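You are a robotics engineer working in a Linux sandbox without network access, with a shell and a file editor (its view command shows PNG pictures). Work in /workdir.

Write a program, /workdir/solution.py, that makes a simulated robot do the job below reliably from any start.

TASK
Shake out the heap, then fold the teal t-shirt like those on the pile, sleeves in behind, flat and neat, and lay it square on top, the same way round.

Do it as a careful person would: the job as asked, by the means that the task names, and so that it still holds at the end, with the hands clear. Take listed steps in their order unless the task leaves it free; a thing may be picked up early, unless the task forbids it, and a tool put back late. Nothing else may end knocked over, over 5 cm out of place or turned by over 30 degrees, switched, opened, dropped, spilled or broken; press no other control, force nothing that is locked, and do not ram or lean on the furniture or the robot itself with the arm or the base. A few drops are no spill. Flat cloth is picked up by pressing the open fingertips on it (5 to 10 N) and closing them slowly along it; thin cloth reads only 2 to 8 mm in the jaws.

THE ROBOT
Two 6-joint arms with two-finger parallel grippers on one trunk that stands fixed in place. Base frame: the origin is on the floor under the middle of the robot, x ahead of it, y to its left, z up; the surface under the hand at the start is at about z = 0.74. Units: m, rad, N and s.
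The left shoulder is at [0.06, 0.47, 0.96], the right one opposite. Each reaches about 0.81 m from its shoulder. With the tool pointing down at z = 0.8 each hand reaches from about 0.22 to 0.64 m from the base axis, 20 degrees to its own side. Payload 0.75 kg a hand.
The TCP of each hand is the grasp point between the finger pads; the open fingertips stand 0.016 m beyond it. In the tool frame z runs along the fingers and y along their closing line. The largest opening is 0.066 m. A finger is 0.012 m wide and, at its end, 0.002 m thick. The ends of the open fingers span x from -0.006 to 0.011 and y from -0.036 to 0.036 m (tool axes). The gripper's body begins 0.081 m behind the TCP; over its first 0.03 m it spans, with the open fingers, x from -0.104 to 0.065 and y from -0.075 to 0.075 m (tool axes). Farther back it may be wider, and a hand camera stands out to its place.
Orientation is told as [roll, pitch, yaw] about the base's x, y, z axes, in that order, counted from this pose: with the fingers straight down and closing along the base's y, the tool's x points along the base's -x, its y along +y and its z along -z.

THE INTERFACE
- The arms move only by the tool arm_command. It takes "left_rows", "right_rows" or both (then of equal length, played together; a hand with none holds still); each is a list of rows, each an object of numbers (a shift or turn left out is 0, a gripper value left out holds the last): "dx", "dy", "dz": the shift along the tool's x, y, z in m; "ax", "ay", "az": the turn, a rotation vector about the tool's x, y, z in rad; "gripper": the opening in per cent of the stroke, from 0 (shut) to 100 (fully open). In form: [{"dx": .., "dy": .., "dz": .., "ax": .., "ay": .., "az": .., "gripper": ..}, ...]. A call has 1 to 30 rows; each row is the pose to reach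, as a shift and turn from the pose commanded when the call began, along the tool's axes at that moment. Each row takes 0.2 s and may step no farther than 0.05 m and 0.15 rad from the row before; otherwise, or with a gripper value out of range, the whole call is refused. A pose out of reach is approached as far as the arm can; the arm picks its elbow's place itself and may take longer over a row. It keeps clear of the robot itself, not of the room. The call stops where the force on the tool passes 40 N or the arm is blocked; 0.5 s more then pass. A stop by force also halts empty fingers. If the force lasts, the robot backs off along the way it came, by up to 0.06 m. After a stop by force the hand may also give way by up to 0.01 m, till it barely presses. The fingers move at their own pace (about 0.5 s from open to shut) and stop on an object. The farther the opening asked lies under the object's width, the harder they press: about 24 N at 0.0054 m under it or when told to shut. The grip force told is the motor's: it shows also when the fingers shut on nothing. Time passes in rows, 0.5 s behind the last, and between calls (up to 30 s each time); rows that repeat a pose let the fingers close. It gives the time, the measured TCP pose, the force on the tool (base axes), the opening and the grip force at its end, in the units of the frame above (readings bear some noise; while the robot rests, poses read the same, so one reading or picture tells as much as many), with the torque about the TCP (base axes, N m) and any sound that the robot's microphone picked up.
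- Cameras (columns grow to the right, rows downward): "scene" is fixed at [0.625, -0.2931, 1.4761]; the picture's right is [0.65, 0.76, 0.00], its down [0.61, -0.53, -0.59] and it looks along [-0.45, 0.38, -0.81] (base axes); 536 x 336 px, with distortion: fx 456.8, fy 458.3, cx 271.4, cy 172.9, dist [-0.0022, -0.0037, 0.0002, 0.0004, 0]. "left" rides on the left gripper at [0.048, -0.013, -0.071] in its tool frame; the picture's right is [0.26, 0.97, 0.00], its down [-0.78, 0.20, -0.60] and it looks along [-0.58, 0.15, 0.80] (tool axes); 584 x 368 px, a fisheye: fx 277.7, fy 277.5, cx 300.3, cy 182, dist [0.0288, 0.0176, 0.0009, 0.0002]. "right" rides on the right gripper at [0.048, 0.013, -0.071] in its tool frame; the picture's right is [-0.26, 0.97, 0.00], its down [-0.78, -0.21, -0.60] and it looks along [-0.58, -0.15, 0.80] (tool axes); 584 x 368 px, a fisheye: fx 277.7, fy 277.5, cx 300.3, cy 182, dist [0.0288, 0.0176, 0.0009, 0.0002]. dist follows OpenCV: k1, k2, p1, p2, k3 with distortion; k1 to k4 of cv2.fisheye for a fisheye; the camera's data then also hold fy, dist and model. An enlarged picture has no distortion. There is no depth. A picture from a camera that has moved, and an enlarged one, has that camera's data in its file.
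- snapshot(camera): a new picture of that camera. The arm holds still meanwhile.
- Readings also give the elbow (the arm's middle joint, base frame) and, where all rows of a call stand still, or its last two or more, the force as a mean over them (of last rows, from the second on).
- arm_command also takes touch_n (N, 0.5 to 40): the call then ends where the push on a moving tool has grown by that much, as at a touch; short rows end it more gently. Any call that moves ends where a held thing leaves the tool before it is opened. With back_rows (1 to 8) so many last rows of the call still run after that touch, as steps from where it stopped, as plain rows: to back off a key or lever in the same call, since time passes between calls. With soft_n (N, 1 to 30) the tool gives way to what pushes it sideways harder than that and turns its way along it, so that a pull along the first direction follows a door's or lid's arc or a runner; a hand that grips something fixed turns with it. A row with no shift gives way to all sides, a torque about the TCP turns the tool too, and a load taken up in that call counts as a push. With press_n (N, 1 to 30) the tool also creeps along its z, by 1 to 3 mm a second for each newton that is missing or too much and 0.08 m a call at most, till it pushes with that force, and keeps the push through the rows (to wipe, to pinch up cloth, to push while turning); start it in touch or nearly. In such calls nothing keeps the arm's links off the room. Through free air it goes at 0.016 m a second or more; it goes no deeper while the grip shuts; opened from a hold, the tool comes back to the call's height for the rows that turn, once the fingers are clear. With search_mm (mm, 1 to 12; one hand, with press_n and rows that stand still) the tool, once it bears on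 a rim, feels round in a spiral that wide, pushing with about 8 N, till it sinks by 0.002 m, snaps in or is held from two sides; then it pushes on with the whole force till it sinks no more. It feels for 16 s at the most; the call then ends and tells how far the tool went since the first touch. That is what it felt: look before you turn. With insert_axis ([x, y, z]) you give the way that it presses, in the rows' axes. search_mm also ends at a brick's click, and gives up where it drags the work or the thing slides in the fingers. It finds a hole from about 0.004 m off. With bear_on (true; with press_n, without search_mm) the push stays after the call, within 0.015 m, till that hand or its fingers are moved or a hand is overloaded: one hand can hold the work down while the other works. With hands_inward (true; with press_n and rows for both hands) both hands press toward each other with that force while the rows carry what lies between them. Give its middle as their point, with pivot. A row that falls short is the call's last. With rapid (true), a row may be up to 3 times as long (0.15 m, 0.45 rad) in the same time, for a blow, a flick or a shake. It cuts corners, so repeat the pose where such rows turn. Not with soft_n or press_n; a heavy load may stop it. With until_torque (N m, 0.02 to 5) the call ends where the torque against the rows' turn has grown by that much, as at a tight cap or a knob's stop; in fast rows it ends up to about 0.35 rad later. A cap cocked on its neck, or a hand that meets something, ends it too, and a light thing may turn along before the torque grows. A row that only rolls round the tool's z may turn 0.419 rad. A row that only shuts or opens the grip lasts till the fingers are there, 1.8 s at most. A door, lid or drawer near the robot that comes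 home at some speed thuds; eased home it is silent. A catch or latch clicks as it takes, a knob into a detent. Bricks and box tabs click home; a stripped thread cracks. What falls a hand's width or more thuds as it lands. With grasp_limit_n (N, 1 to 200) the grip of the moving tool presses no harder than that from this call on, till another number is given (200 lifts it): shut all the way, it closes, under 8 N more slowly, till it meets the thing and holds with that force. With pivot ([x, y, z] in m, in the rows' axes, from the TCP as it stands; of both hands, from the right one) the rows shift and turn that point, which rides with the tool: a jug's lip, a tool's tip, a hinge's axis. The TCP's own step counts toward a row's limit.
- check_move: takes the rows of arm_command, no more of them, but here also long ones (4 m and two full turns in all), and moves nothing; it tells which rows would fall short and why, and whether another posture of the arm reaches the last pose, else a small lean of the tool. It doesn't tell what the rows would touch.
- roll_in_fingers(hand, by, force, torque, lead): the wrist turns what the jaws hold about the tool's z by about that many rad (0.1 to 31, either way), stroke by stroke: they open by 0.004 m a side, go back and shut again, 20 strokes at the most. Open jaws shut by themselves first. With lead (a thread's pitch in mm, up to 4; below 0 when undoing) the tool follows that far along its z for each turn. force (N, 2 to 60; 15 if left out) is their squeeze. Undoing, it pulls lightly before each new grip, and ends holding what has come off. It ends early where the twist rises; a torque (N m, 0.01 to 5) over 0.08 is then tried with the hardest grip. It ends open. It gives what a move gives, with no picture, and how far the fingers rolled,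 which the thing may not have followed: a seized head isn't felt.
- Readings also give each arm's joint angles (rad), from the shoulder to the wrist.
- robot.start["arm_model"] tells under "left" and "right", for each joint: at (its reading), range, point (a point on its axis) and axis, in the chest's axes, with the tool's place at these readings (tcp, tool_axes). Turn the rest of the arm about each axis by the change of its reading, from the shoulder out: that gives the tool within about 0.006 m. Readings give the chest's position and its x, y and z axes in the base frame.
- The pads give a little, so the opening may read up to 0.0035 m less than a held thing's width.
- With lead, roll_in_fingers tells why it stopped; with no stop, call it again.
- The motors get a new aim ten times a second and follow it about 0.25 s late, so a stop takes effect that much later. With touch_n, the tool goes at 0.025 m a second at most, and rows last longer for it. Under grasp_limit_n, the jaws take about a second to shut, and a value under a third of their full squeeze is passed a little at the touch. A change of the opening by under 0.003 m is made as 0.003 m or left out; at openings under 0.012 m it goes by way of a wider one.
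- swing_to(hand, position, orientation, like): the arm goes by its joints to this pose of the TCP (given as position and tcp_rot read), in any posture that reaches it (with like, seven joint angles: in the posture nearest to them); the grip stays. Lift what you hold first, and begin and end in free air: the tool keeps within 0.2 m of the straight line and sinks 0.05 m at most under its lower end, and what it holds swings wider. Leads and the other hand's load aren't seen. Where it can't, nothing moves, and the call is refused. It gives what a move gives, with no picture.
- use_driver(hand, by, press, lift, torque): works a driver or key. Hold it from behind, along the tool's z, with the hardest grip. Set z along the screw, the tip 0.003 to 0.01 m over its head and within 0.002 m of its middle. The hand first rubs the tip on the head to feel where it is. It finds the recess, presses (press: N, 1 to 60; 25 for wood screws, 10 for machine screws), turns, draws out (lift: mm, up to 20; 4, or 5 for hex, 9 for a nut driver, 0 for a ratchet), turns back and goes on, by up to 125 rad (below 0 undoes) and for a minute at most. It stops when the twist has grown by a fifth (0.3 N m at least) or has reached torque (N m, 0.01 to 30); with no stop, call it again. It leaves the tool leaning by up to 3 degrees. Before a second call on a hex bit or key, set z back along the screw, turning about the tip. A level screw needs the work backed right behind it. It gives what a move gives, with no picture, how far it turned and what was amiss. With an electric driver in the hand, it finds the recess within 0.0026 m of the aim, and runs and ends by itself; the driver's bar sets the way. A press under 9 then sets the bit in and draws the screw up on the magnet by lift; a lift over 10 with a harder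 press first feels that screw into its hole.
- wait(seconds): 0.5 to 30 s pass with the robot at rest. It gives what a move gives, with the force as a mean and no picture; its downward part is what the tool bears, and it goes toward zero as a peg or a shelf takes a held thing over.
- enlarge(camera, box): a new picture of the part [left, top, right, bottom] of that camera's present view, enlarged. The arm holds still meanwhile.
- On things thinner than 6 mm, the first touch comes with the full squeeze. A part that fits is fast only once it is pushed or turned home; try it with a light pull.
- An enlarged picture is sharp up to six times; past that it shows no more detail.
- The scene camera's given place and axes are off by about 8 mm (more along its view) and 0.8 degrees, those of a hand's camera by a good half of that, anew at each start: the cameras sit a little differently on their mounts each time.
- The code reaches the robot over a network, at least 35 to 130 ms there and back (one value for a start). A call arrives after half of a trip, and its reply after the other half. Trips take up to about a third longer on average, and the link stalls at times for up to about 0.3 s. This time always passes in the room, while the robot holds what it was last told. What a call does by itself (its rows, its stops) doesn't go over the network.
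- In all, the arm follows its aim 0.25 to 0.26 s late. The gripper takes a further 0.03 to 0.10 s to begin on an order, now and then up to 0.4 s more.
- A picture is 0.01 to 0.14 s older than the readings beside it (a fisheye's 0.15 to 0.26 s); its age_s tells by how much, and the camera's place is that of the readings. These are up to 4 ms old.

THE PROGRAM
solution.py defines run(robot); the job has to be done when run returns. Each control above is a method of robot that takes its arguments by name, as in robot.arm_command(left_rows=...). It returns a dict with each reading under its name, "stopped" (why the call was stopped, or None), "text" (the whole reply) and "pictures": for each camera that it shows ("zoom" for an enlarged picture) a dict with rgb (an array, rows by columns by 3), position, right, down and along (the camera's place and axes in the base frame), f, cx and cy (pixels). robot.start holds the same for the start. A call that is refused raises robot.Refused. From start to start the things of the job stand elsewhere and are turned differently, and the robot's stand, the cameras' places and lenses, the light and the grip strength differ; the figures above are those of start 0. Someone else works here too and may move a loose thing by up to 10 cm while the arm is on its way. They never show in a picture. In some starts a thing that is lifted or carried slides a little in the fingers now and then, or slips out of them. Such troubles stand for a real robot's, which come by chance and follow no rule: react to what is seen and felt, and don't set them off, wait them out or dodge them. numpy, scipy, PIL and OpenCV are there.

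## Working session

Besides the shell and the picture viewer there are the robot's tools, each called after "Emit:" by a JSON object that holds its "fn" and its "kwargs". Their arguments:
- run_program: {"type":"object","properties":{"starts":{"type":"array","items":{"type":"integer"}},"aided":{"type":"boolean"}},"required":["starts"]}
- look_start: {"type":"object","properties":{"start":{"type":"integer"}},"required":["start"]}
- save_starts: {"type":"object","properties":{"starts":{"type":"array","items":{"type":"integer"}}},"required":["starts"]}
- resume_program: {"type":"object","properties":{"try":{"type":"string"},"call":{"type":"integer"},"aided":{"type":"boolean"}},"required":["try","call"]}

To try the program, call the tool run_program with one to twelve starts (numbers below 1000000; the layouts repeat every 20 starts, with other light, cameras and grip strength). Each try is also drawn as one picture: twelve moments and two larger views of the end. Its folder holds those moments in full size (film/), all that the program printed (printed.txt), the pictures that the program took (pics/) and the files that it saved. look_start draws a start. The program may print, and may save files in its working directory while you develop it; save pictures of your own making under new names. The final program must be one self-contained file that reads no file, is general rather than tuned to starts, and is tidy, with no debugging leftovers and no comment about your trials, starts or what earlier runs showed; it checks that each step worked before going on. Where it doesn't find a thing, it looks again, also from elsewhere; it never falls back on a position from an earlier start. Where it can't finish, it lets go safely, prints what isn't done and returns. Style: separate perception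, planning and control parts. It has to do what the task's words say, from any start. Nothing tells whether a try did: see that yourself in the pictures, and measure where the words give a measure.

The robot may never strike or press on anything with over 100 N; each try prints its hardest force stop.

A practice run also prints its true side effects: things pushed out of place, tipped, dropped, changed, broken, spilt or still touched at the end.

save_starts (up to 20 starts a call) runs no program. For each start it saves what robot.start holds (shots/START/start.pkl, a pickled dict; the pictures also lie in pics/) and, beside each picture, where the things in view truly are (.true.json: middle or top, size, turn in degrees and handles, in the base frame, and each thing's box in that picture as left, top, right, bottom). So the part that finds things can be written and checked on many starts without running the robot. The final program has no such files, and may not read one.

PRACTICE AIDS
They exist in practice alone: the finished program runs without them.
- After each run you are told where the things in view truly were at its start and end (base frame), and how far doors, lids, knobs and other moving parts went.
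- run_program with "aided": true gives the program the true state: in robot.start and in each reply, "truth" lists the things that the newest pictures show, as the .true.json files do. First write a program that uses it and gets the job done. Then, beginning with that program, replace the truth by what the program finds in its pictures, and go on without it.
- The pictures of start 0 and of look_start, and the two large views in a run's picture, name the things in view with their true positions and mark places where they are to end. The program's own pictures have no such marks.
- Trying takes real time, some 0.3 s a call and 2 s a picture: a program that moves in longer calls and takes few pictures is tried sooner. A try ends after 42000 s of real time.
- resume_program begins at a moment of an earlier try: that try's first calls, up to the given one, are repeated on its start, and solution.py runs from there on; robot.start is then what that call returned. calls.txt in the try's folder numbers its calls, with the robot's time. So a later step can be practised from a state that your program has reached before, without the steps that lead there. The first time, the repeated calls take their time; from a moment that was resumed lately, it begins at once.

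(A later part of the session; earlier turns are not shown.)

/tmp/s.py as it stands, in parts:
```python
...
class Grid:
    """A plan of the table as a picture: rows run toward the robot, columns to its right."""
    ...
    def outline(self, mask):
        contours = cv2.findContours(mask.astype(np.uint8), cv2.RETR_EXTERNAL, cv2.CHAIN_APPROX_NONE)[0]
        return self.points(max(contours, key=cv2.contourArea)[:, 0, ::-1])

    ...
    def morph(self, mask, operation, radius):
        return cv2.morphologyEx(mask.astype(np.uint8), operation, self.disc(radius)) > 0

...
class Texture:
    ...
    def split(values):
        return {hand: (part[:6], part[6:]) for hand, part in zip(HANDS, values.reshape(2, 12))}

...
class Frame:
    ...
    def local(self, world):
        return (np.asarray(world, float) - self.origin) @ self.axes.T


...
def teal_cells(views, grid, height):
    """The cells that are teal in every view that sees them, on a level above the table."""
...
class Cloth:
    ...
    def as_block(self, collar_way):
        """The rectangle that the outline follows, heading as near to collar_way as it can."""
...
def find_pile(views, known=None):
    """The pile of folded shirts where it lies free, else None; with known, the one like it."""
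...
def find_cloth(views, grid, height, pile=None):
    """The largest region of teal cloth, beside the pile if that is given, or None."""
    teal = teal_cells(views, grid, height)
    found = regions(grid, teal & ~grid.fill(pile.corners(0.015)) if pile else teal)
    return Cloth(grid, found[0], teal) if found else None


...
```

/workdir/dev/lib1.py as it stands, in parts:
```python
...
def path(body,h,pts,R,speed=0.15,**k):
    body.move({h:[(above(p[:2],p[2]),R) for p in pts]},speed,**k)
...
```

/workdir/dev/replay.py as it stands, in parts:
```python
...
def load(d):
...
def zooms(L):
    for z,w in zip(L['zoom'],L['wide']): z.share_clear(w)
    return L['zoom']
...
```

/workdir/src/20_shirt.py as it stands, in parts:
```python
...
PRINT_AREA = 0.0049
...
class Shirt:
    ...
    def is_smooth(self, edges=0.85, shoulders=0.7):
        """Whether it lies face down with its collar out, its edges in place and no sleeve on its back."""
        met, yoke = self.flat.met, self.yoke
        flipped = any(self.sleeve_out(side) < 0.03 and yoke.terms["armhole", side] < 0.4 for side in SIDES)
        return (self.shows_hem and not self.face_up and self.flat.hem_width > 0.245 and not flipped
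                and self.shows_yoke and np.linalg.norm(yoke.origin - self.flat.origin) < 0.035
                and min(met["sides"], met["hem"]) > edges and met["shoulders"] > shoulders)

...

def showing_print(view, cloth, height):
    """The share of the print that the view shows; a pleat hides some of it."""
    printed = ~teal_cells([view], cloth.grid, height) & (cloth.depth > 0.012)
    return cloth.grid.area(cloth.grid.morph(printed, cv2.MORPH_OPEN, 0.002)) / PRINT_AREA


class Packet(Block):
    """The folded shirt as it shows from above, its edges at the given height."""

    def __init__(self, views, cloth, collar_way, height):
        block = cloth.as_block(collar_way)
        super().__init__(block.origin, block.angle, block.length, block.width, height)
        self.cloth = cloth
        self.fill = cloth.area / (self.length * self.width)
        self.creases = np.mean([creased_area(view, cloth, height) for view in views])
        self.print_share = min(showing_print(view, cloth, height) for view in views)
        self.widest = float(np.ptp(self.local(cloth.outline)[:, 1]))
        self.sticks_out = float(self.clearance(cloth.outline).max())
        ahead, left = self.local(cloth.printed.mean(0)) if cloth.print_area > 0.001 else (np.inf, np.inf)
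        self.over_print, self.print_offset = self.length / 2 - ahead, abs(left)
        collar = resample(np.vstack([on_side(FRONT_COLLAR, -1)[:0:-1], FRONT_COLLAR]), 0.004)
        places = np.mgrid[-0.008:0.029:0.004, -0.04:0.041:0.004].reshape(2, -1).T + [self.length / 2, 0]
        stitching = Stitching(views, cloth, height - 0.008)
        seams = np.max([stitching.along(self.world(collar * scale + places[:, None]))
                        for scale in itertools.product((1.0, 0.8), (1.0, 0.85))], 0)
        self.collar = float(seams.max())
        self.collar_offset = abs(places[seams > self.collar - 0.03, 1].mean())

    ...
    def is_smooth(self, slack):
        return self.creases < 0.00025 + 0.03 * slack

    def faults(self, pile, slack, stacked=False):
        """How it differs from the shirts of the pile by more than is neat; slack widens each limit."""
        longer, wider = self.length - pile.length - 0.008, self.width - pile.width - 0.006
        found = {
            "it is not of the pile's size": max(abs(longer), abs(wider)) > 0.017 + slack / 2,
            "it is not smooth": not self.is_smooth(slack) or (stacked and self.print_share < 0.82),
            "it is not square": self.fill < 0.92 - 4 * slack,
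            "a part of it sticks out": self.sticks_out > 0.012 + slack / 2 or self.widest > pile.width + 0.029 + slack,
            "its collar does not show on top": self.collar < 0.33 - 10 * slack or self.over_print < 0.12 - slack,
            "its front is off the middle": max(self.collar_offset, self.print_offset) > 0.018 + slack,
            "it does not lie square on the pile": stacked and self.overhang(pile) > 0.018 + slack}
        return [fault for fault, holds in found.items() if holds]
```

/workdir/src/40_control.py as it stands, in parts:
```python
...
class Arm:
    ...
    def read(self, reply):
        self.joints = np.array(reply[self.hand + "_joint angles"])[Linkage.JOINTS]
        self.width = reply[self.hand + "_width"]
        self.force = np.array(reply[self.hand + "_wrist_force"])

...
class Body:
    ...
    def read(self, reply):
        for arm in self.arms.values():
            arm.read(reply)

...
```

```bash
cd /workdir && cat src/30_plan.py
```

```text
# ======================================================================================
# Planning
# ======================================================================================

TABLE_EDGE = 0.235  # no hand works nearer to the robot than this
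HANGS = {"ends": 0.29, "shoulders": 0.375, "hem": 0.415}  # how far the shirt hangs from each hold
SPANS = {"ends": 0.53, "shoulders": 0.262, "hem": 0.285}  # how far apart the hands may hold it
OUTER = {"left": 1, "right": -1}  # each hand's own side, as the robot faces
FLANK_GRIP = {1: -0.375, -1: -0.35}  # where along the shirt each flank is taken
FLANK_PAST = 0.012  # how far past its mirror image a flank is led, as cloth springs back
CUFF_PAST = {1: (0.033, 0.02), -1: (0.05, 0.001)}  # the same for each cuff: toward the collar, and across
PAT_FORCE = 9.0  # N


def parked(hand):
    return np.array([0.3, 0.45 * OUTER[hand], 1.12]), tool_axes(0.0)


def distance_from_shoulder(hand, point):
    return float(np.linalg.norm(np.asarray(point)[:2] - LINKAGE[hand].shoulder[:2]))


def outward(hand, point):
    return heading(np.asarray(point)[:2] - LINKAGE[hand].shoulder[:2])


def pinch_pose(hand, point, yaw, height=0.0):
    """(yaw, axes) that reach the point with both fingertips level, as near to yaw as can be, or None."""
    tip, leans = above(point, height), np.arange(0.0, 0.76, 0.05)
    choices = [(abs(turn) + 0.6 * abs(lean), yaw + turn, lean)
               for turn in np.arange(-1.5, 1.51, 0.15) for lean in np.append(leans, -leans[1:14])]
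    for _, turned, lean in sorted(choices):
        axes = tool_axes(turned, lean)
        wrist = tip - axes[:, 2] * Linkage.HAND
        if wrist[0] > TABLE_EDGE and LINKAGE[hand].reaches(tip - 0.008 * UP, axes):
            return turned, axes
    return None


def grip_for_turn(hand, start, end, turn):
    """The pinch at start that can be turned and set down at end with the least twist and strain."""
    def cost(grip):
        last = pinch_pose(hand, end, grip[0] + turn) or (outward(hand, end), TOOL_DOWN)
        wrists = np.array([grip[0] - outward(hand, start), last[0] - outward(hand, end)])
        leans = np.arccos(np.clip([-grip[1][2, 2], -last[1][2, 2]], -1, 1))
        return abs(last[0] - grip[0] - turn) + 0.3 * leans.sum() + 0.12 * wrists @ wrists

    grips = (pinch_pose(hand, start, outward(hand, start) + yaw) for yaw in np.arange(-1.8, 1.9, 0.3))
    return min(filter(None, grips), key=cost, default=None)


def can_pinch(hand, point, pile):
    return (point[0] > TABLE_EDGE + 0.008 and distance_from_shoulder(hand, point) < 0.716
            and pile.clearance(point) > 0.024)


def pinchable_near(hand, point, cloth, pile, within):
    """The spot of cloth nearest to the point that the hand can pinch, or None."""
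    spots = cloth.grid.xy[cloth.depth > 0.008][::3]
    spots = np.vstack([point, spots[np.linalg.norm(spots - point, axis=1) < within]])
    return next((spot for spot in spots[np.argsort(np.linalg.norm(spots - point, axis=1))]
                 if can_pinch(hand, spot, pile)), None)


def free_lane(pile):
    """How far to the left the table is free of the pile."""
    return float(np.clip(pile.corners()[:, 1].min() - 0.035, 0.05, 0.15))


def choose_site(pile):
    """Where to spread the shirt, collar to the robot: in reach, clear of the pile, turned like it."""
    left_edge = resample(-np.array([[0.06, 0.18], [0.113, 0.234], [0.19, 0.19], [0.2, 0.16], [0.43, 0.15]]), 0.01)

    def cost(site):
        reach = max(distance_from_shoulder(hand, site.world([-0.385, -0.05 * OUTER[hand]])) for hand in HANDS)
        room = pile.clearance(site.world(left_edge)).min()
        turn = wrap(site.angle - np.pi)
        return (30 * max(0, reach - 0.715) + 10 * max(0, 0.028 - room) + reach
                + 0.2 * abs(turn - 0.4 * pile.angle) + 0.5 * turn ** 2)

    return min((Frame((TABLE_EDGE + 0.05 * abs(turn), y), np.pi + turn) for y in np.arange(-0.2, 0.05, 0.005)
                for turn in np.arange(-0.3, 0.31, 0.02)), key=cost)


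def facing(points):
    """The heading of one who holds the two points, the left one in the left hand."""
    return wrap(heading(points["left"] - points["right"]) - np.pi / 2)


def line_points(centre, angle, span):
    return {hand: np.asarray(centre) + OUTER[hand] * span / 2 * normal(direction(angle)) for hand in HANDS}


class Lay:
    """A two-handed lay: where to take the shirt, and where the line between the hands comes down.

    The hands end facing angle; they come down forward (lead 1) or backward (lead -1), the shirt trailing.
    """

    def __init__(self, hold, points, centre, angle, lead):
        self.hold, self.points, self.centre, self.angle, self.lead = hold, points, np.array(centre), angle, lead
        self.first_angle = facing(points)
        self.collar = None if hold == "ends" else angle + (0 if (hold, lead) == ("shoulders", 1) else np.pi)
        self.span = float(np.linalg.norm(points["left"] - points["right"]))
        ends = line_points(centre, angle, self.span)
        self.grips = {hand: grip_for_turn(hand, points[hand], ends[hand], angle - self.first_angle) for hand in HANDS}

    def poses(self, centre, angle, height):
        return {hand: (above(point, height), tool_axes(self.grips[hand][0] + angle - self.first_angle))
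                for hand, point in line_points(centre, angle, self.span).items()}

    def lift(self):
        """Waypoints from the table to where the shirt hangs free."""
        start = np.mean(list(self.points.values()), 0)
        hang = np.array([0.43, np.clip(self.centre[1], -0.2, -0.06)])
        turn = float(np.clip(self.angle, -0.6, 0.6)) - self.first_angle
        top = max(HANGS[self.hold], 0.36) + 0.09
        return [self.poses(start + share * (hang - start), self.first_angle + share * turn, height)
                for share, height in ((0.05, 0.06), (0.55, 0.62 * top), (1.0, top))]

    def descent(self):
        """Waypoints that set the free end on the table and roll the shirt out from there."""
        way, hang = self.lead * direction(self.angle), HANGS[self.hold]
        run = next((run for run in np.arange(hang - 0.035, 0.15, -0.01) if all(
            distance_from_shoulder(hand, point) < 0.735
            for hand, point in line_points(self.centre - way * run, self.angle, self.span).items())), 0.15)
        return [self.poses(self.centre - way * back, self.angle, height) for back, height in (
            (run, hang + 0.035), (run, hang - 0.012), (run - 0.06, hang - 0.085), (0.015, 0.03))]

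    def landing(self):
        """Where and how each hand sets its grip down."""
        ends = {}
        for hand, point in line_points(self.centre, self.angle, self.span).items():
            yaw = self.grips[hand][0] + self.angle - self.first_angle
            ends[hand] = point, (pinch_pose(hand, point, yaw) or (yaw, tool_axes(yaw)))[1]
        return ends

    def left_at(self):
        """Where the grips come to lie, left and right of the way that the hands came down."""
        return [line_points(self.centre, self.angle, self.span)[hand] for hand in HANDS[::self.lead]]


def share_out(places, left_side, cloth, pile):
    """Gives each hand one of two places (left and right of the shirt's heading), or None if it can't be."""
    points = {hand: pinchable_near(hand, places[SIDES.index(left_side * OUTER[hand])], cloth, pile, 0.025)
              for hand in HANDS}
    if any(point is None for point in points.values()) or abs(facing(points)) > 1.9:
        return None
    return points


def plan_lay(shirt, pile, last, repeated):
    """The lay after the last one that brings the shirt nearer to lying face down at the site, or None.

    repeated tells that the last lay was the second in a row with its hold.
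    """
    site, cloth, held = choose_site(pile), shirt.cloth, last and last.hold
    angle = wrap(site.angle - np.pi)
    proper = 1 if shirt.face_up else -1  # the side that the left hand holds to lay it out as wanted
    if (shirt.hem_is_straight() and not repeated) if held == "hem" else shirt.shows_hem:
        points = share_out(shirt.flat.hem, proper, cloth, pile)
        if points and abs(facing(points)) < 1.2:
            return Lay("hem", points, site.world([-0.415, 0]), angle, 1)
    if not (shirt.lies_flat or (shirt.shows_yoke and held != "shoulders")):
        if held != "ends" or not shirt.hem_corners:
            return None
        shares = (share_out(shirt.hem_corners, side, cloth, pile) for side in SIDES)
        points = min(filter(None, shares), key=lambda points: abs(facing(points)), default=None)
        return points and Lay("hem", points, site.world([-0.415, 0]), angle, 1)
    if shirt.shows_yoke:
        shoulders = shirt.yoke.shoulders
    elif held == "shoulders":
        shoulders = [cloth.edge_grip(point) for point in last.left_at()]
    else:
        shoulders = shirt.flat.shoulders
    forward, backward = (site.world([-0.4, 0]), angle, 1), (site.world([-0.05, 0]), angle, -1)
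    if points := share_out(shoulders, proper, cloth, pile):
        return Lay("shoulders", points, *(forward if shirt.face_up else backward))
    if points := share_out(shoulders, -proper, cloth, pile):
        if facing(points) < -1.1:
            return Lay("shoulders", points, *(backward if shirt.face_up else forward))
        return Lay("shoulders", points, (0.4, min(free_lane(pile) - 0.05, 0.04)), 1.5, 1)  # to change hands there
    return None


def plan_diagonal(cloth, head, pile):
    """The lay by both ends of a shirt that was drawn out long from its head, or None if it is too short."""
    tail = cloth.farthest_from(head)
    head = cloth.farthest_from(tail)
    points = {hand: pinchable_near(hand, cloth.edge_grip(end), cloth, pile, 0.025)
              for hand, end in zip(HANDS, (tail, head))}
    if np.linalg.norm(tail - head) < 0.38 or any(point is None for point in points.values()):
        return None
    return Lay("ends", points, (0.55, free_lane(pile) - 0.265), 0.0, 1)


def plan_hang(cloth, held, pile):
    """Up to three tips to hang the shirt from, the best first: sharp ones, away from where it was held."""
    tips = list(cloth.tips())
    if len(held) == 1:
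        far = np.linalg.norm(cloth.farthest_from(held[0]) - held[0])
        tips.sort(key=lambda tip: np.linalg.norm(tip - held[0]) < far - 0.03)
    tips.sort(key=lambda tip: any(np.linalg.norm(tip - point) < 0.08 for point in held))
    return [point for point in map(cloth.edge_grip, tips)
            if can_pinch("right", point, pile) and pinch_pose("right", point, outward("right", point))][:3]


class Stroke:
    """One hand pinches the cloth, leads it through (point, height) waypoints and combs it as it lets go."""

    def __init__(self, hand, start, frame, waypoints, comb=0.0):
        self.hand, self.start, self.waypoints, self.comb = hand, start, waypoints, comb
        self.end, self.last = waypoints[-1]
        first = pinch_pose(hand, start, wrap(frame.angle, np.pi))
        final = first and pinch_pose(hand, self.end, first[0], self.last + 0.01)
        if final is None:
            raise Trouble("a side of the shirt is out of reach")
        self.axes = first[1], final[1]

    def over(self):
        def axes_at(point):
            share = min(1, np.linalg.norm(point - self.start) / (np.linalg.norm(self.end - self.start) + 1e-6))
            return self.axes[0] @ rot_about(share * rot_vector(self.axes[0].T @ self.axes[1]))

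        return [(above(point, height), axes_at(point)) for point, height in self.waypoints]

    def off(self):
        way = unit(self.end - self.start)
        return [(above(self.end + way * run, height), self.axes[1]) for run, height in (
            (0.003, self.last - 0.002), (self.comb + 0.005, self.last - 0.003), (self.comb + 0.01, 0.08))]


def low_arc(start, end, top, last):
    """Waypoints that roll an edge over, low above the cloth."""
    length = np.linalg.norm(end - start)
    return [(start + unit(end - start) * run, height) for run, height in (
        (0.007, 0.02), (min(0.03, 0.25 * length), 0.8 * top), (min(0.065, 0.5 * length), top),
        (length - min(0.035, 0.25 * length), 0.85 * top), (length - 0.005, last))]


def hand_for(side):
    """The hand for a side of the shirt whose collar points to the robot."""
    return "right" if side == 1 else "left"


def side_grip(cloth, side, point, pile):
    spot = pinchable_near(hand_for(side), point, cloth, pile, 0.03)
    if spot is None:
        raise Trouble("a side of the shirt is out of reach")
    return spot


def cuff_corner(cloth, frame, side):
    """The outermost corner of a sleeve."""
    local = frame.local(cloth.outline)
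    return cloth.outline[np.argmax(np.where(np.abs(local[:, 0] + 0.11) < 0.065, local @ [0.36, side], -1))]


def plan_trail(cloth, frame, side, pile):
    """Lifts a shoulder till its sleeve hangs free and brings it down inward: the sleeve trails out straight."""
    start = side_grip(cloth, side, cloth.edge_grip(frame.world([-0.05, 0.145 * side]), 0.01), pile)
    path = [(-0.065, 0.133, 0.03), (-0.09, 0.133, 0.1), (-0.078, 0.087, 0.055), (-0.065, 0.055, 0.025)]
    return Stroke(hand_for(side), start, frame,
                  [(frame.world([ahead, left * side]), height) for ahead, left, height in path])


def plan_pull(cloth, frame, side, pile):
    """Draws a trailed sleeve out to its place by the cuff; both places give way to the pile."""
    start = side_grip(cloth, side, cloth.edge_grip(cuff_corner(cloth, frame, side), 0.008), pile)
    aside = next((aside for aside in np.arange(0.0, 0.03, 0.003)
                  if pile.clearance(frame.world([-0.105, aside - 0.217])) > 0.035), 0.03)
    end = frame.world([-0.105, aside + 0.217 * side])
    return Stroke(hand_for(side), start, frame, [(start + share * (end - start), height) for share, height in (
        (0.1, 0.02), (0.4, 0.025), (0.8, 0.018), (1.0, 0.012))])


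def plan_flank(cloth, frame, side, pile):
    """Rolls the lower flank of one side onto the back, as near to the hem as the hand reaches."""
    for ahead in np.arange(FLANK_GRIP[side], -0.28, 0.005):
        edges = cloth.edges(frame, ahead - 0.005, ahead + 0.005)
        middle, left = (edges[1] + edges[-1]) / 2, edges[side] - 0.008 * side
        start, end = frame.world([[ahead, left], [ahead, 2 * middle + side * (pile.width - FLANK_PAST) - left]])
        if distance_from_shoulder(hand_for(side), end) < 0.73:
            with contextlib.suppress(Trouble):
                return Stroke(hand_for(side), start, frame, low_arc(start, end, 0.04, 0.015), 0.006)
    raise Trouble("a side of the shirt is out of reach")


def plan_sleeve(cloth, frame, side, pile):
    """Rolls the shoulder and sleeve of one side onto the back."""
    start = side_grip(cloth, side, cloth.edge_grip(cuff_corner(cloth, frame, side), 0.011), pile)
    ahead, left = frame.local(start)
    onward, across = CUFF_PAST[side]
    end = frame.world([ahead + onward, side * (pile.width - across) - left])
    return Stroke(hand_for(side), start, frame, low_arc(start, end, 0.06, 0.025), 0.022)


class Strip(Frame):
    """The shirt with both sides folded in: its middle line, from the collar."""

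    LENGTH = 0.425
    PLACES = np.array([(-0.06, -0.11), (-0.19, -0.25), (-0.35, -0.4)])  # shoulders, middle and hem

    def __init__(self, cloth, flat):
        middles = [sum(cloth.edges(flat, *place).values()) / 2 for place in self.PLACES]
        slope, offset = np.polyfit(self.PLACES.mean(1), middles, 1)
        ahead = flat.local(cloth.outline)[:, 0]
        curled = np.clip(0.75 * (self.LENGTH - np.ptp(ahead)), 0.0, 0.012)  # how much of the collar doesn't lie flat
        super().__init__(flat.world([ahead.max() + curled, offset]), flat.angle + np.arctan(slope))


class Halving:
    """Both hands pinch the shoulders with the sleeves that lie on them, and lay them over on the hem."""

    OPENING = 0.045  # wide enough for the pleat to take in all layers
    GRIP, END = 0.072, 0.284  # how far from the collar's first place the hands take hold, and let go

    def __init__(self, cloth, strip):
        self.strip = strip
        edges, turn = cloth.edges(strip, -self.GRIP - 0.018, -self.GRIP), wrap(strip.angle - np.pi)
        self.middle, self.half = (edges[1] + edges[-1]) / 2, max((edges[1] - edges[-1]) / 2 - 0.024, 0.061)
        # On their way up the hands draw the strip within easy reach and bring the shoulders to its middle.
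        self.shift = np.array([max(0.0, strip.origin[0] - TABLE_EDGE - 0.015), -self.middle])
        # The wrists lean away from each other, and from the robot's own body.
        self.axes = {hand: tool_axes(-OUTER[hand] * (np.pi / 2 + max(0.2, -OUTER[hand] * turn)), 0.5) for hand in HANDS}

    def pose(self, hand, back, height, progress, spread):
        """The pose so far from the collar's first place, so high, and so far through the fold."""
        point = np.array([-back, self.middle - OUTER[hand] * (self.half + spread)])
        return above(self.strip.world(point + self.shift * [min(3 * progress, 1), progress]), height), self.axes[hand]

    def poses(self, keys):
        return {hand: [self.pose(hand, *key, 0.007) for key in keys] for hand in HANDS}

    def approach(self):
        return {hand: self.pose(hand, 0.11, 0.14, 0.0, 0.04) for hand in HANDS}

    def grips(self):
        return {hand: (self.pose(hand, self.GRIP, 0.0, 0.0, 0.0)[0][:2], self.axes[hand]) for hand in HANDS}

    def up(self):
        return self.poses([(0.078, 0.03, 0.0), (0.075, 0.083, 0.2), (0.067, 0.173, 0.35)])

    def over(self):
        return self.poses([(0.137, 0.16, 0.5), (self.END - 0.075, 0.094, 0.65), (self.END - 0.023, 0.042, 0.85),
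                           (self.END, 0.035, 1.0)])

    def off(self):
        """The opening fingers comb the shoulders forward."""
        return self.poses([(self.END + 0.003, 0.032, 1.0), (self.END + 0.055, 0.03, 1.0), (self.END + 0.06, 0.09, 1.0)])

    def away(self):
        return {hand: self.pose(hand, 0.28, 0.2, 0.0, 0.1) for hand in HANDS}


def plan_sweep(packet, height):
    """The hand, and its poses, to sweep the collar forward and smooth with the open fingers."""
    hand = min(HANDS, key=lambda hand: distance_from_shoulder(hand, packet.world([0.13, 0])))
    return hand, [(above(packet.world([run - packet.length / 2, 0]), rise), tool_axes(packet.angle, 0.3))
                  for run, rise in ((0.065, 0.09), (0.075, height), (0.228, height), (0.228, 0.09), (0.13, 0.16))]


def clamp_axes(hand, toward, tilt):
    """Fingers toward a heading, tilted from the vertical, one jaw over the other."""
    return rot_z(toward) @ rot_y(-tilt) @ rot_z(OUTER[hand] * np.pi / 2) @ TOOL_DOWN


class Carry:
    """Both hands clamp the shoulders with the hem under them, let the fold hang and lay it on the pile."""

    OPENING = 0.055
    DEPTH, RUN_UP = 0.038, 0.052  # how far inside the edges the jaws hold, and from how far they slide there
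    TILT = {"left": 0.55, "right": 0.78}
    TWIST = 0.04  # how far the shirt turns to the left as it comes down
    DRIFT = np.array([0.002, 0.002])  # how far it slides then, ahead and to the left

    def __init__(self, packet, pile, farther=0.0):
        self.packet, self.pile, self.top = packet, pile, pile.height + 0.01
        # The longer the upper half, the farther behind the collar the hem ends.
        back = min(0.062 + 2 * max(0.0, packet.length - 0.222) + farther, 0.09)
        ahead, self.hang = packet.length / 2 - back, packet.length - back
        edges = packet.cloth.edges(packet, ahead - 0.03, ahead)
        self.held = {hand: np.array([ahead, edges[OUTER[hand]] - OUTER[hand] * self.DEPTH]) for hand in HANDS}
        self.toward = {"left": min(-1.3, -1.15 - pile.angle), "right": float(np.clip(1.2 - pile.angle, 0.85, 1.3))}

    def jaws(self, hand, short, height, opening):
        """The pose with the lower fingertip so far short of where it is to hold, and so high."""
        toward, held = self.packet.angle + self.toward[hand], self.packet.world(self.held[hand])
        axes = LINKAGE[hand].ease(above(held, 0.0), clamp_axes(hand, toward, self.TILT[hand]))[1]
        upward = axes[:, 1] * np.sign(axes[2, 1])
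        return above(held - short * direction(toward), height) + opening / 2 * upward, axes

    def closing(self, hand, height, widths):
        """Poses in which the lower finger goes on under the cloth while the upper one comes straight down."""
        return [self.jaws(hand, min(0.018, max(width - 0.006, 0) * np.cos(self.TILT[hand])), height, max(width, 0.008))
                for width in widths]

    def pose(self, hand, frame, back, height, roll):
        """The pose for the shirt lying in the frame, drawn back and up, the jaws rolled to keep the collar up."""
        tip = above(frame.world(self.held[hand] + [-back, 0.005 * OUTER[hand]]), height)
        return tip, clamp_axes(hand, frame.angle + self.toward[hand], 0.8) @ rot_z(OUTER[hand] * roll)

    def lift(self):
        return {hand: [self.pose(hand, self.packet, *key) for key in (
            (0.004, 0.03, 0.1), (0.04, 0.1, 0.3), (0.09, self.top + self.hang + 0.02, 0.4))] for hand in HANDS}

    def above_pile(self, keys):
        target = Frame(self.pile.world(-self.DRIFT), self.pile.angle - self.TWIST)
        return {hand: [self.pose(hand, target, back, self.top + rise, roll) for back, rise, roll in keys]
                for hand in HANDS}

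    def across(self):
        return self.above_pile([(self.hang - 0.025, self.hang + 0.02, 0.4)])

    def descent(self):
        return self.above_pile([(self.hang - 0.025, self.hang - 0.02, 0.4), (0.085, 0.105, 0.4), (0.035, 0.058, 0.35),
                                (0.004, 0.03, 0.275), (0.0, 0.016, 0.1)])

    def room(self):
        """How far the pile is from the shirt, and from the back of the finger that comes down between them."""
        finger = self.packet.world(self.held["left"] - self.RUN_UP * direction(self.toward["left"]))
        return min(self.pile.clearance(self.packet.cloth.outline).min(), self.pile.clearance(finger) - 0.035)

    def in_reach(self):
        """Whether the right hand can go all the way with its wrist still bent."""
        linkage = LINKAGE["right"]
        poses = [(tip, linkage.ease(tip, axes)[1]) for tip, axes in self.descent()["right"][::2]]
        return all(linkage.reaches(*pose) and linkage.inverse(*pose)[4] > 0.25 for pose in poses)


def withdrawal(tip, axes):
    """Waypoints that draw the opening jaws out from the side of a folded shirt."""
    back = -unit(axes[:, 2] * [1, 1, 0])
    return [(tip + back * run + UP * rise, axes)
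            for run, rise in ((0, 0.002), (0.002, 0.003), (0.04, 0.012), (0.08, 0.07))]


def plan_pats(pile):
    """For each pat of the left hand on the shirt on the pile, the pose over it and the one that presses."""
    axes, pats = tool_axes(pile.angle), []
    for row, ahead in enumerate(np.linspace(0.032, -0.068, 4)):
        for left in (0.052, 0.0, -0.052)[::(-1) ** row]:
            point = pile.world([ahead, left])
            pressing = 0.014 - PAT_FORCE * LINKAGE["left"].give(point)
            pats.append([(above(point, pile.height + rise), axes) for rise in (0.062, pressing)])
    return pats


class Push:
    """The open fingertips of one hand slide the pile square to one of its sides, by its lowest shirt."""

    HEIGHT = 0.007
    # Stances, the best first: how far the wrist leans away from the pile, and how far off the middle it pushes.
    BARE = [(0.1, 0.0), (0.0, 0.0), (-0.2, 0.0)]
    LOADED = [(0.45, 0.0), (0.3, 0.0), (0.15, 0.0), (0.0, 0.0)]
    CRAMPED = LOADED + [(lean, aside) for lean in (0.0, -0.1, -0.2) for aside in (0.0, 0.02, -0.02)]

    def __init__(self, pile, shift, stances, margin=0.0):
        self.shift, way = shift @ pile.axes, unit(shift @ pile.axes)
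        self.length = float(np.linalg.norm(shift)) + 0.02
        self.moved = pile.placed(pile.origin + self.shift)
        behind = pile.origin - way * (np.abs(unit(shift)) @ [pile.length, pile.width] / 2 + 0.036)
        choices = [(hand, behind + aside * normal(way), tool_axes(heading(way) + turn, lean * np.cos(turn)))
                   for lean, aside in stances for hand in HANDS for turn in (0, np.pi)]
        self.hand, self.start, self.axes = next(
            (choice for choice in choices if self.can_stand(*choice, margin)), (None, None, None))

    def can_stand(self, hand, start, axes, margin):
        linkage, tips = LINKAGE[hand], [above(start + run * unit(self.shift), 0.0) for run in (0.0, self.length)]
        return all(linkage.reaches(tip, axes) and abs(linkage.inverse(tip, axes)[5]) < 2.3
                   and (tip - axes[:, 2] * Linkage.HAND)[0] > TABLE_EDGE - 0.01 + margin for tip in tips)

    def pose(self, run, height):
        return above(self.start + run * unit(self.shift), height), self.axes


def pushes_for(pile, shifts, stances, margin=0.0):
    """The pushes that make the shifts one after the other; one that no hand can make has no hand."""
    pushes = []
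    for shift in shifts:
        if np.linalg.norm(shift) > 0.012:
            pushes.append(Push(pile, shift, stances, margin))
            pile = pushes[-1].moved if pushes[-1].hand else pile
    return pushes


def plan_push(packet, pile):
    """The next of the least pushes that bring the pile in reach of both hands and that can be undone.

    None if the pile is in reach.
    """
    def shifted(shift):
        return pile.placed(pile.world(shift))

    if Carry(packet, pile).in_reach():
        return None
    runs = np.append(0, np.arange(0.015, 0.13, 0.005))
    shifts = sorted((-np.array(pair) for pair in itertools.product(runs, runs) if any(pair)),
                    key=lambda shift: 0.03 * np.count_nonzero(shift) - shift.sum())
    for room, spare, stances, margin in ((0.045, 0.006, Push.LOADED, 0.025), (0.03, 0.0, Push.LOADED, 0.01),
                                         (0.015, 0.0, Push.CRAMPED, 0.0)):
        for shift in shifts:
            if (Carry(packet, shifted(shift)).room() > room
                    and Carry(packet, shifted(shift - spare * unit(shift))).in_reach()):
                pushes = (pushes_for(pile, np.diag(shift)[::-1], Push.BARE)
                          + pushes_for(shifted(shift), np.diag(-shift), stances, margin))
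                if all(push.hand for push in pushes):
                    return pushes[0]
    raise Trouble("the pile is out of reach")


def plan_push_back(pile, home):
    """The next push that brings the pile back to its place, or None."""
    shift = pile.local(home.origin)
    if np.linalg.norm(shift) < 0.028:
        return None
    shifts = np.diag(shift * (np.abs(shift) > 0.018))
    plans = [pushes_for(pile, shifts[::order], stances) for stances in (Push.LOADED, Push.CRAMPED) for order in (1, -1)]
    best = min(plans, key=lambda pushes: sum(push.length for push in pushes if not push.hand))
    return next((push for push in best if push.hand), None)
```

```bash
cd /workdir && cat dev/tilt.py; cat dev/measure.py; cat dev/rp_att.py; ls runs 2>/dev/null | tail -30; ls
```

```text
exec(open('/workdir/dev/att.py').read())
def feat(V,c,pk,h):
    P=[]
    for v in V:
        m=c.grid.morph(~teal_cells([v],c.grid,h)&(c.depth>0.012),cv2.MORPH_OPEN,0.002); P.append(pk.local(c.grid.xy[m]))
    return len(P[0])*1e-6/PRINT_AREA,len(P[1])*1e-6/PRINT_AREA,np.sqrt(np.linalg.det(np.cov(P[1].T))/np.linalg.det(np.cov(P[0].T)))
rows=[]
for r in ('057','060','061'):
    for a in attempts(r):
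        if not a['piles']: continue
        s=''
        for n in (a['piles'][0],a['piles'][-1]):
            V,c,p,t,x=look(a,n); pk=c.as_block(p.axes[0]); f=feat(V,c,pk,x['height']); s+=' %.2f %.2f ratio %.3f |'%f
        hem=pk.local(np.array(t['own_corners'])[:2,:2]); w=[l for l in open(a['d']+'/log.txt') if 'clamped True' in l]
        rows.append((f[2],f"{r} {a['name']:6s}{s} hem {mm(hem)} {'BAD' if hem[0,1]<-0.045 else ''} {w[-1].split('True')[1].strip()}"))
for _,s in sorted(rows): print(s)
import sys; sys.path.insert(0,'/workdir/dev')
from replay import *
T=[]
def ortho(view,frame,h,half=0.15,step=0.0008):
    n=int(2*half/step); a=half-step*np.arange(n); loc=np.stack(np.meshgrid(a,a,indexing='ij'),-1)
    P=np.dstack([frame.world(loc),np.full((n,n),S.TABLE_Z+h)])
    im=cv2.remap(view.rgb,view.project(P),None,cv2.INTER_CUBIC)[...,::-1]
    return (255*(im/255.)**0.7).astype(np.uint8).copy(),lambda xy:np.round((half-frame.local(xy))[...,::-1]/step).astype(np.int32)
sel=sys.argv[2:]
for d in sorted(glob.glob(f'/workdir/runs/{sys.argv[1]}_start*')):
    n=d.split('start')[-1]
    if sel and n not in sel: continue
    looks,ag=load(d)
    home=S.find_pile(looks[0]['wide'])
    k=len(looks)-1
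    pile=home
    while k>0:
        p=S.find_pile(looks[k]['wide'],home)
        c=S.find_cloth(looks[k]['wide'],S.TABLE,0.015,p or home)
        if p and c and c.area>0.025: pile=p; break
        k-=1
    def packet(L,out,h,way,pl=None):
        lo,hi=out.min(0)-0.025,out.max(0)+0.025
        z=zooms(L); c=S.find_cloth(z,S.Grid((lo[0],hi[0]),(lo[1],hi[1]),0.001),h,pl)
        return S.Packet(z,c,way,h)
    pk=packet(looks[k],c.outline,0.02,np.array([1.,0]),pile)
    h=pile.height+0.022
    t1=packet(looks[k+1],pile.corners(0.05),h,pile.axes[0])
    ce=S.find_cloth(looks[-1]['wide'],S.TABLE,h)
    t2=packet(looks[-1],ce.outline,h,pile.axes[0])
    mm=lambda x:np.round(np.array(x)*1000).astype(int)
    off=pile.local(t1.corners())-pile.local(pile.corners())
    pr0=pk.local(pk.cloth.printed.mean(0)); pr1=pile.local(t1.cloth.printed.mean(0))
    print(n,'pile',mm([pile.length,pile.width]),'table',mm([pk.length,pk.width]),'on',mm([t1.length,t1.width]),'end',mm([t2.length,t2.width]),
      'shift by print',mm(pr1-pr0),'turn %.1f'%np.degrees(S.wrap(t1.angle-pile.angle)),'corner',mm(np.abs(off).max()),'out',mm(pile.clearance(t1.cloth.outline).max()),
      'sticks',mm(t2.sticks_out),'collar %.2f'%t2.collar,mm(t2.collar_offset),'print',mm(t2.print_offset),'%.2f'%t2.print_share,'pushed',mm(pile.origin-home.origin),'left',mm(t2.origin-home.origin),'%.1f'%np.degrees(S.wrap(t2.angle-home.angle)),flush=True)
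    row=[]
    for L,fr in ((looks[k+1],pile),(looks[-1],t2)):
        for z in zooms(L):
            im,px=ortho(z,fr,h-0.008)
            if fr is pile: cv2.polylines(im,[px(pile.corners())],True,(0,0,255),1)
            cv2.putText(im,n,(2,14),0,0.5,(0,0,255)); row.append(im)
    cv2.imwrite(f'/workdir/dev/end_{sys.argv[1]}_{n}.png',np.hstack(row))
import sys; sys.path.insert(0,'/workdir/dev')
from replay import *
sel=sys.argv[2:]
for d in sorted(glob.glob(f'/workdir/runs/{sys.argv[1]}_start*')):
    n=d.split('start')[-1]
    if sel and n not in sel: continue
    looks,ag=load(d); pile=None; R=[]
    for L in looks:
        if len(L['wide'])<2: continue
        p=S.find_pile(L['wide'],pile); pile=p or pile
        c=S.find_cloth(L['wide'],S.TABLE,0.015,pile)
        R.append(dict(num=L['wide'][0].num,area=c.area if c else 0,outline=c.outline if c else None,pile=dict(pile.__dict__),seen=bool(p),zoom=len(L['zoom'])))
    pickle.dump(R,open(d+'/replay.pkl','wb'))
    print(n,'%.2f'%ag,' '.join('%d:%.0f'%(r['num'],r['area']*1000) for r in R),flush=True)
061_start126
061_start130
061_start131
061_start137
061_start138
061_start139
062_start142
062_start143
062_start147
062_start148
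062_start149
062_start150
062_start152
062_start153
062_start154
062_start155
062_start156
062_start159
064_start160
064_start161
064_start163
064_start164
064_start165
064_start166
064_start169
064_start170
064_start171
064_start177
064_start178
064_start179
__pycache__
dev
m.png
m1.png
m16.png
m2.png
old
pics
runs
shots
solution.py
src
start0
```

```bash
cd /workdir && cat dev/replay.py && cat > dev/rp_tilt.py <<'EOF'
import sys; sys.path.insert(0,'/workdir/dev')
from replay import *
def spots(view,cloth,height):
    printed = ~S.teal_cells([view], cloth.grid, height) & (cloth.depth > 0.012)
    return cloth.grid.xy[cloth.grid.morph(printed, cv2.MORPH_OPEN, 0.002)]
out=[]
for run in sys.argv[1:]:
  for d in sorted(glob.glob(f'/workdir/runs/{run}_start*')):
    n=d.split('start')[-1]
    if n in ('166','178','179'): continue
    looks,ag=load(d)
    home=S.find_pile(looks[0]['wide'])
    h=home.height+0.022
    ce=S.find_cloth(looks[-1]['wide'],S.TABLE,h)
    lo,hi=ce.outline.min(0)-0.025,ce.outline.max(0)+0.025
    z=zooms(looks[-1]); c=S.find_cloth(z,S.Grid((lo[0],hi[0]),(lo[1],hi[1]),0.001),h)
    pk=c.as_block(home.axes[0])
    P=[pk.local(spots(v,c,h)) for v in z]
    out.append((run,n,P,pk.length))
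    s=''
    for r in (1,0.08,0.07):
        Q=[p[np.linalg.norm(p-np.median(p,0),axis=1)<r] for p in P]
        sp=[np.sqrt(np.linalg.det(np.cov(q.T))) for q in Q]
        s+=' | %.2f %.2f ratio %.3f'%(len(Q[0])*1e-6/S.PRINT_AREA,len(Q[1])*1e-6/S.PRINT_AREA,sp[1]/sp[0])
    print(run,n,s,'maxr %.3f'%np.percentile(np.linalg.norm(P[0]-np.median(P[0],0),axis=1),99),flush=True)
EOF
(python3 dev/rp_tilt.py 062 > /tmp/a.txt &  python3 dev/rp_tilt.py 064 > /tmp/b.txt; wait); cat /tmp/a.txt /tmp/b.txt
```

```text
import sys,glob,json,pickle,cv2,numpy as np,os,importlib.util
spec=importlib.util.spec_from_file_location('S','/workdir/old/v062_solution.py'); S=importlib.util.module_from_spec(spec); spec.loader.exec_module(S)
def load(d):
    n=int(d.split('start')[-1]); st=pickle.load(open(f'/workdir/shots/{n}/start.pkl','rb'))
    mount={}
    for h in S.HANDS:
        q=np.array(st[h+'_joint angles'])[S.Linkage.JOINTS]
        mount[h]=S.View(h,q,st['pictures'][h]).in_tool
    files=sorted(glob.glob(d+'/pics/*.json'),key=lambda f:int(f.split('/')[-1].split('_')[0]))
    views=[]; last={}
    for f in files:
        b=f.split('/')[-1]; num=int(b.split('_')[0]); kind=b.split('_')[1][:-5]
        if num==0 or 'true' in b: continue
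        p=json.load(open(f)); p['rgb']=cv2.imread(f[:-5]+'.png')[...,::-1]
        h=kind if kind!='zoom' else min(last,key=lambda k:np.linalg.norm(np.array(p['position'])-last[k]))
        last[h]=np.array(p['position'])
        u,_,v=np.linalg.svd(np.stack([p[k] for k in ('right','down','along')],1)); A=u@v
        tool=A@mount[h][1].T; tip=np.array(p['position'])-tool@mount[h][0]
        V=S.View(h,S.LINKAGE[h].inverse(tip,tool),p); V.num=num; V.kind=kind; views.append(V)
    cal=views[:18]; clear={h:S.clear_of_fingers([v for v in cal if v.hand==h]) for h in S.HANDS}
    for v in cal: v.clear=clear[v.hand]
    cf=f'/workdir/dev/cal_{d.split("/")[-1]}.pkl'
    if os.path.exists(cf): err,ag=pickle.load(open(cf,'rb'))
    else:
        err,ag=S.calibrate(cal); pickle.dump((err,ag),open(cf,'wb'))
    looks=[]
    for v in views[18:]:
        v.place(*err[v.hand])
        if v.kind=='left': looks.append({'wide':[],'zoom':[]})
        if v.kind!='zoom': v.clear=clear[v.hand]; looks[-1]['wide'].append(v)
        else: looks[-1]['zoom'].append(v)
    return looks,ag
def zooms(L):
    for z,w in zip(L['zoom'],L['wide']): z.share_clear(w)
    return L['zoom']
if __name__=='__main__':
    for d in sorted(glob.glob(f'/workdir/runs/{sys.argv[1]}_start*')):
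        looks,ag=load(d); pile=None; s=''
        for L in looks:
            p=S.find_pile(L['wide'],pile); pile=p or pile
            c=S.find_cloth(L['wide'],S.TABLE,0.015,pile)
            s+=' %d:%s%s'%(L['wide'][0].num,'%.0f'%(c.area*1000) if c else '-','' if L['zoom'] else 'w')
        print(d.split('/')[-1],'%.2f'%ag,s,flush=True)
062 142  | 1.00 1.05 ratio 1.042 | 1.00 1.05 ratio 1.042 | 1.00 1.05 ratio 1.042 maxr 0.049
062 143  | 0.97 1.02 ratio 1.043 | 0.97 1.02 ratio 1.043 | 0.97 1.02 ratio 1.043 maxr 0.049
062 147  | 0.97 0.95 ratio 1.009 | 0.97 0.95 ratio 1.009 | 0.97 0.95 ratio 1.009 maxr 0.048
062 148  | 1.00 1.01 ratio 1.020 | 1.00 1.01 ratio 1.020 | 1.00 1.01 ratio 1.020 maxr 0.049
062 149  | 0.98 1.03 ratio 1.009 | 0.98 1.03 ratio 1.009 | 0.98 1.03 ratio 1.009 maxr 0.048
062 150  | 1.01 1.07 ratio 1.079 | 1.01 1.07 ratio 1.079 | 1.01 1.07 ratio 1.079 maxr 0.048
062 152  | 1.02 1.03 ratio 1.018 | 1.02 1.03 ratio 1.018 | 1.02 1.03 ratio 1.018 maxr 0.050
062 153  | 1.01 1.07 ratio 0.989 | 1.01 1.07 ratio 0.989 | 1.01 1.07 ratio 0.989 maxr 0.049
062 154  | 1.03 1.13 ratio 1.073 | 1.03 1.13 ratio 1.073 | 1.03 1.13 ratio 1.073 maxr 0.050
062 155  | 1.05 1.05 ratio 1.011 | 1.05 1.05 ratio 1.011 | 1.05 1.05 ratio 1.011 maxr 0.050
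062 156  | 1.01 1.04 ratio 1.019 | 1.01 1.04 ratio 1.019 | 1.01 1.04 ratio 1.019 maxr 0.049
062 159  | 1.05 1.05 ratio 0.999 | 1.05 1.05 ratio 0.999 | 1.05 1.05 ratio 0.999 maxr 0.050
064 160  | 0.99 1.06 ratio 1.049 | 0.99 1.06 ratio 1.049 | 0.99 1.06 ratio 1.049 maxr 0.049
064 161  | 0.97 0.95 ratio 0.989 | 0.97 0.95 ratio 0.989 | 0.97 0.95 ratio 0.989 maxr 0.048
064 163  | 0.99 1.00 ratio 1.041 | 0.99 1.00 ratio 1.041 | 0.99 1.00 ratio 1.041 maxr 0.047
064 164  | 1.03 1.06 ratio 1.025 | 1.03 1.06 ratio 1.025 | 1.03 1.06 ratio 1.025 maxr 0.049
064 165  | 1.02 1.02 ratio 1.023 | 1.02 1.02 ratio 1.023 | 1.02 1.02 ratio 1.023 maxr 0.048
064 169  | 1.00 0.93 ratio 0.873 | 1.00 0.93 ratio 0.873 | 1.00 0.93 ratio 0.873 maxr 0.050
064 170  | 1.01 1.08 ratio 1.074 | 1.01 1.08 ratio 1.074 | 1.01 1.08 ratio 1.074 maxr 0.049
064 171  | 0.97 0.98 ratio 1.019 | 0.97 0.98 ratio 1.019 | 0.97 0.98 ratio 1.019 maxr 0.049
064 177  | 1.27 1.06 ratio 0.452 | 1.10 1.06 ratio 0.848 | 1.05 1.06 ratio 0.967 maxr 0.133
```

```bash
cd /workdir && python3 - <<'EOF'
p='src/20_shirt.py'; s=open(p).read()
old=s[s.index('def showing_print'):s.index('class Packet')]
new='''def print_spots(view, cloth, height):
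    """The spots where the view shows the print; a pleat hides some of them."""
    printed = ~teal_cells([view], cloth.grid, height) & (cloth.depth > 0.012)
    spots = cloth.grid.xy[cloth.grid.morph(printed, cv2.MORPH_OPEN, 0.002)]
    return spots[np.linalg.norm(spots - np.median(spots, 0), axis=1) < 0.062] if len(spots) else spots


def spread_of(spots):
    return float(np.sqrt(abs(np.linalg.det(np.cov(spots.T))))) if len(spots) > 2 else 0.0


'''
s=s.replace(old,new)
s=s.replace('''        self.print_share = min(showing_print(view, cloth, height) for view in views)
''','''        prints = [print_spots(view, cloth, height) for view in views]
        self.print_share = min(map(len, prints)) * cloth.grid.step ** 2 / PRINT_AREA
        # Over a lump the print slopes, and so looks larger from one side than from the other.
        self.slope = abs(spread_of(prints[1]) / (spread_of(prints[0]) + 1e-9) - 1.03)
''')
s=s.replace('''            "it is not smooth": not self.is_smooth(slack) or (stacked and self.print_share < 0.82),
''','''            "it is not smooth": not self.is_smooth(slack) or (stacked and self.print_share < 0.82),
            "it does not lie flat": stacked and self.slope > 0.09 + 5 * slack,
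''')
open(p,'w').write(s)
EOF
sed -i 's/for r in (1,0.08,0.07)/for r in (0.062,)/' dev/rp_tilt.py; python3 dev/rp_tilt.py 064; grep -n "slack" src/*.py
```

```text
064 160  | 0.99 1.06 ratio 1.049 maxr 0.049
064 161  | 0.97 0.95 ratio 0.989 maxr 0.048
064 163  | 0.99 1.00 ratio 1.041 maxr 0.047
064 164  | 1.03 1.06 ratio 1.025 maxr 0.049
064 165  | 1.02 1.02 ratio 1.023 maxr 0.048
064 169  | 1.00 0.93 ratio 0.873 maxr 0.050
064 170  | 1.01 1.08 ratio 1.074 maxr 0.049
064 171  | 0.97 0.98 ratio 1.019 maxr 0.049
064 177  | 1.03 1.06 ratio 1.018 maxr 0.133
src/20_shirt.py:412:    def is_smooth(self, slack):
src/20_shirt.py:413:        return self.creases < 0.00025 + 0.03 * slack
src/20_shirt.py:415:    def faults(self, pile, slack, stacked=False):
src/20_shirt.py:416:        """How it differs from the shirts of the pile by more than is neat; slack widens each limit."""
src/20_shirt.py:419:            "it is not of the pile's size": max(abs(longer), abs(wider)) > 0.017 + slack / 2,
src/20_shirt.py:420:            "it is not smooth": not self.is_smooth(slack) or (stacked and self.print_share < 0.82),
src/20_shirt.py:421:            "it does not lie flat": stacked and self.slope > 0.09 + 5 * slack,
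src/20_shirt.py:422:            "it is not square": self.fill < 0.92 - 4 * slack,
src/20_shirt.py:423:            "a part of it sticks out": self.sticks_out > 0.012 + slack / 2 or self.widest > pile.width + 0.029 + slack,
src/20_shirt.py:424:            "its collar does not show on top": self.collar < 0.33 - 10 * slack or self.over_print < 0.12 - slack,
src/20_shirt.py:425:            "its front is off the middle": max(self.collar_offset, self.print_offset) > 0.018 + slack,
src/20_shirt.py:426:            "it does not lie square on the pile": stacked and self.overhang(pile) > 0.018 + slack}
src/50_job.py:163:    def attempt(self, slack, last):
src/50_job.py:168:        faults = packet.faults(self.eyes.pile, slack)
src/50_job.py:171:        return self.stack(packet).faults(self.eyes.pile, (slack + self.SLACK) / 2, stacked=True)
```

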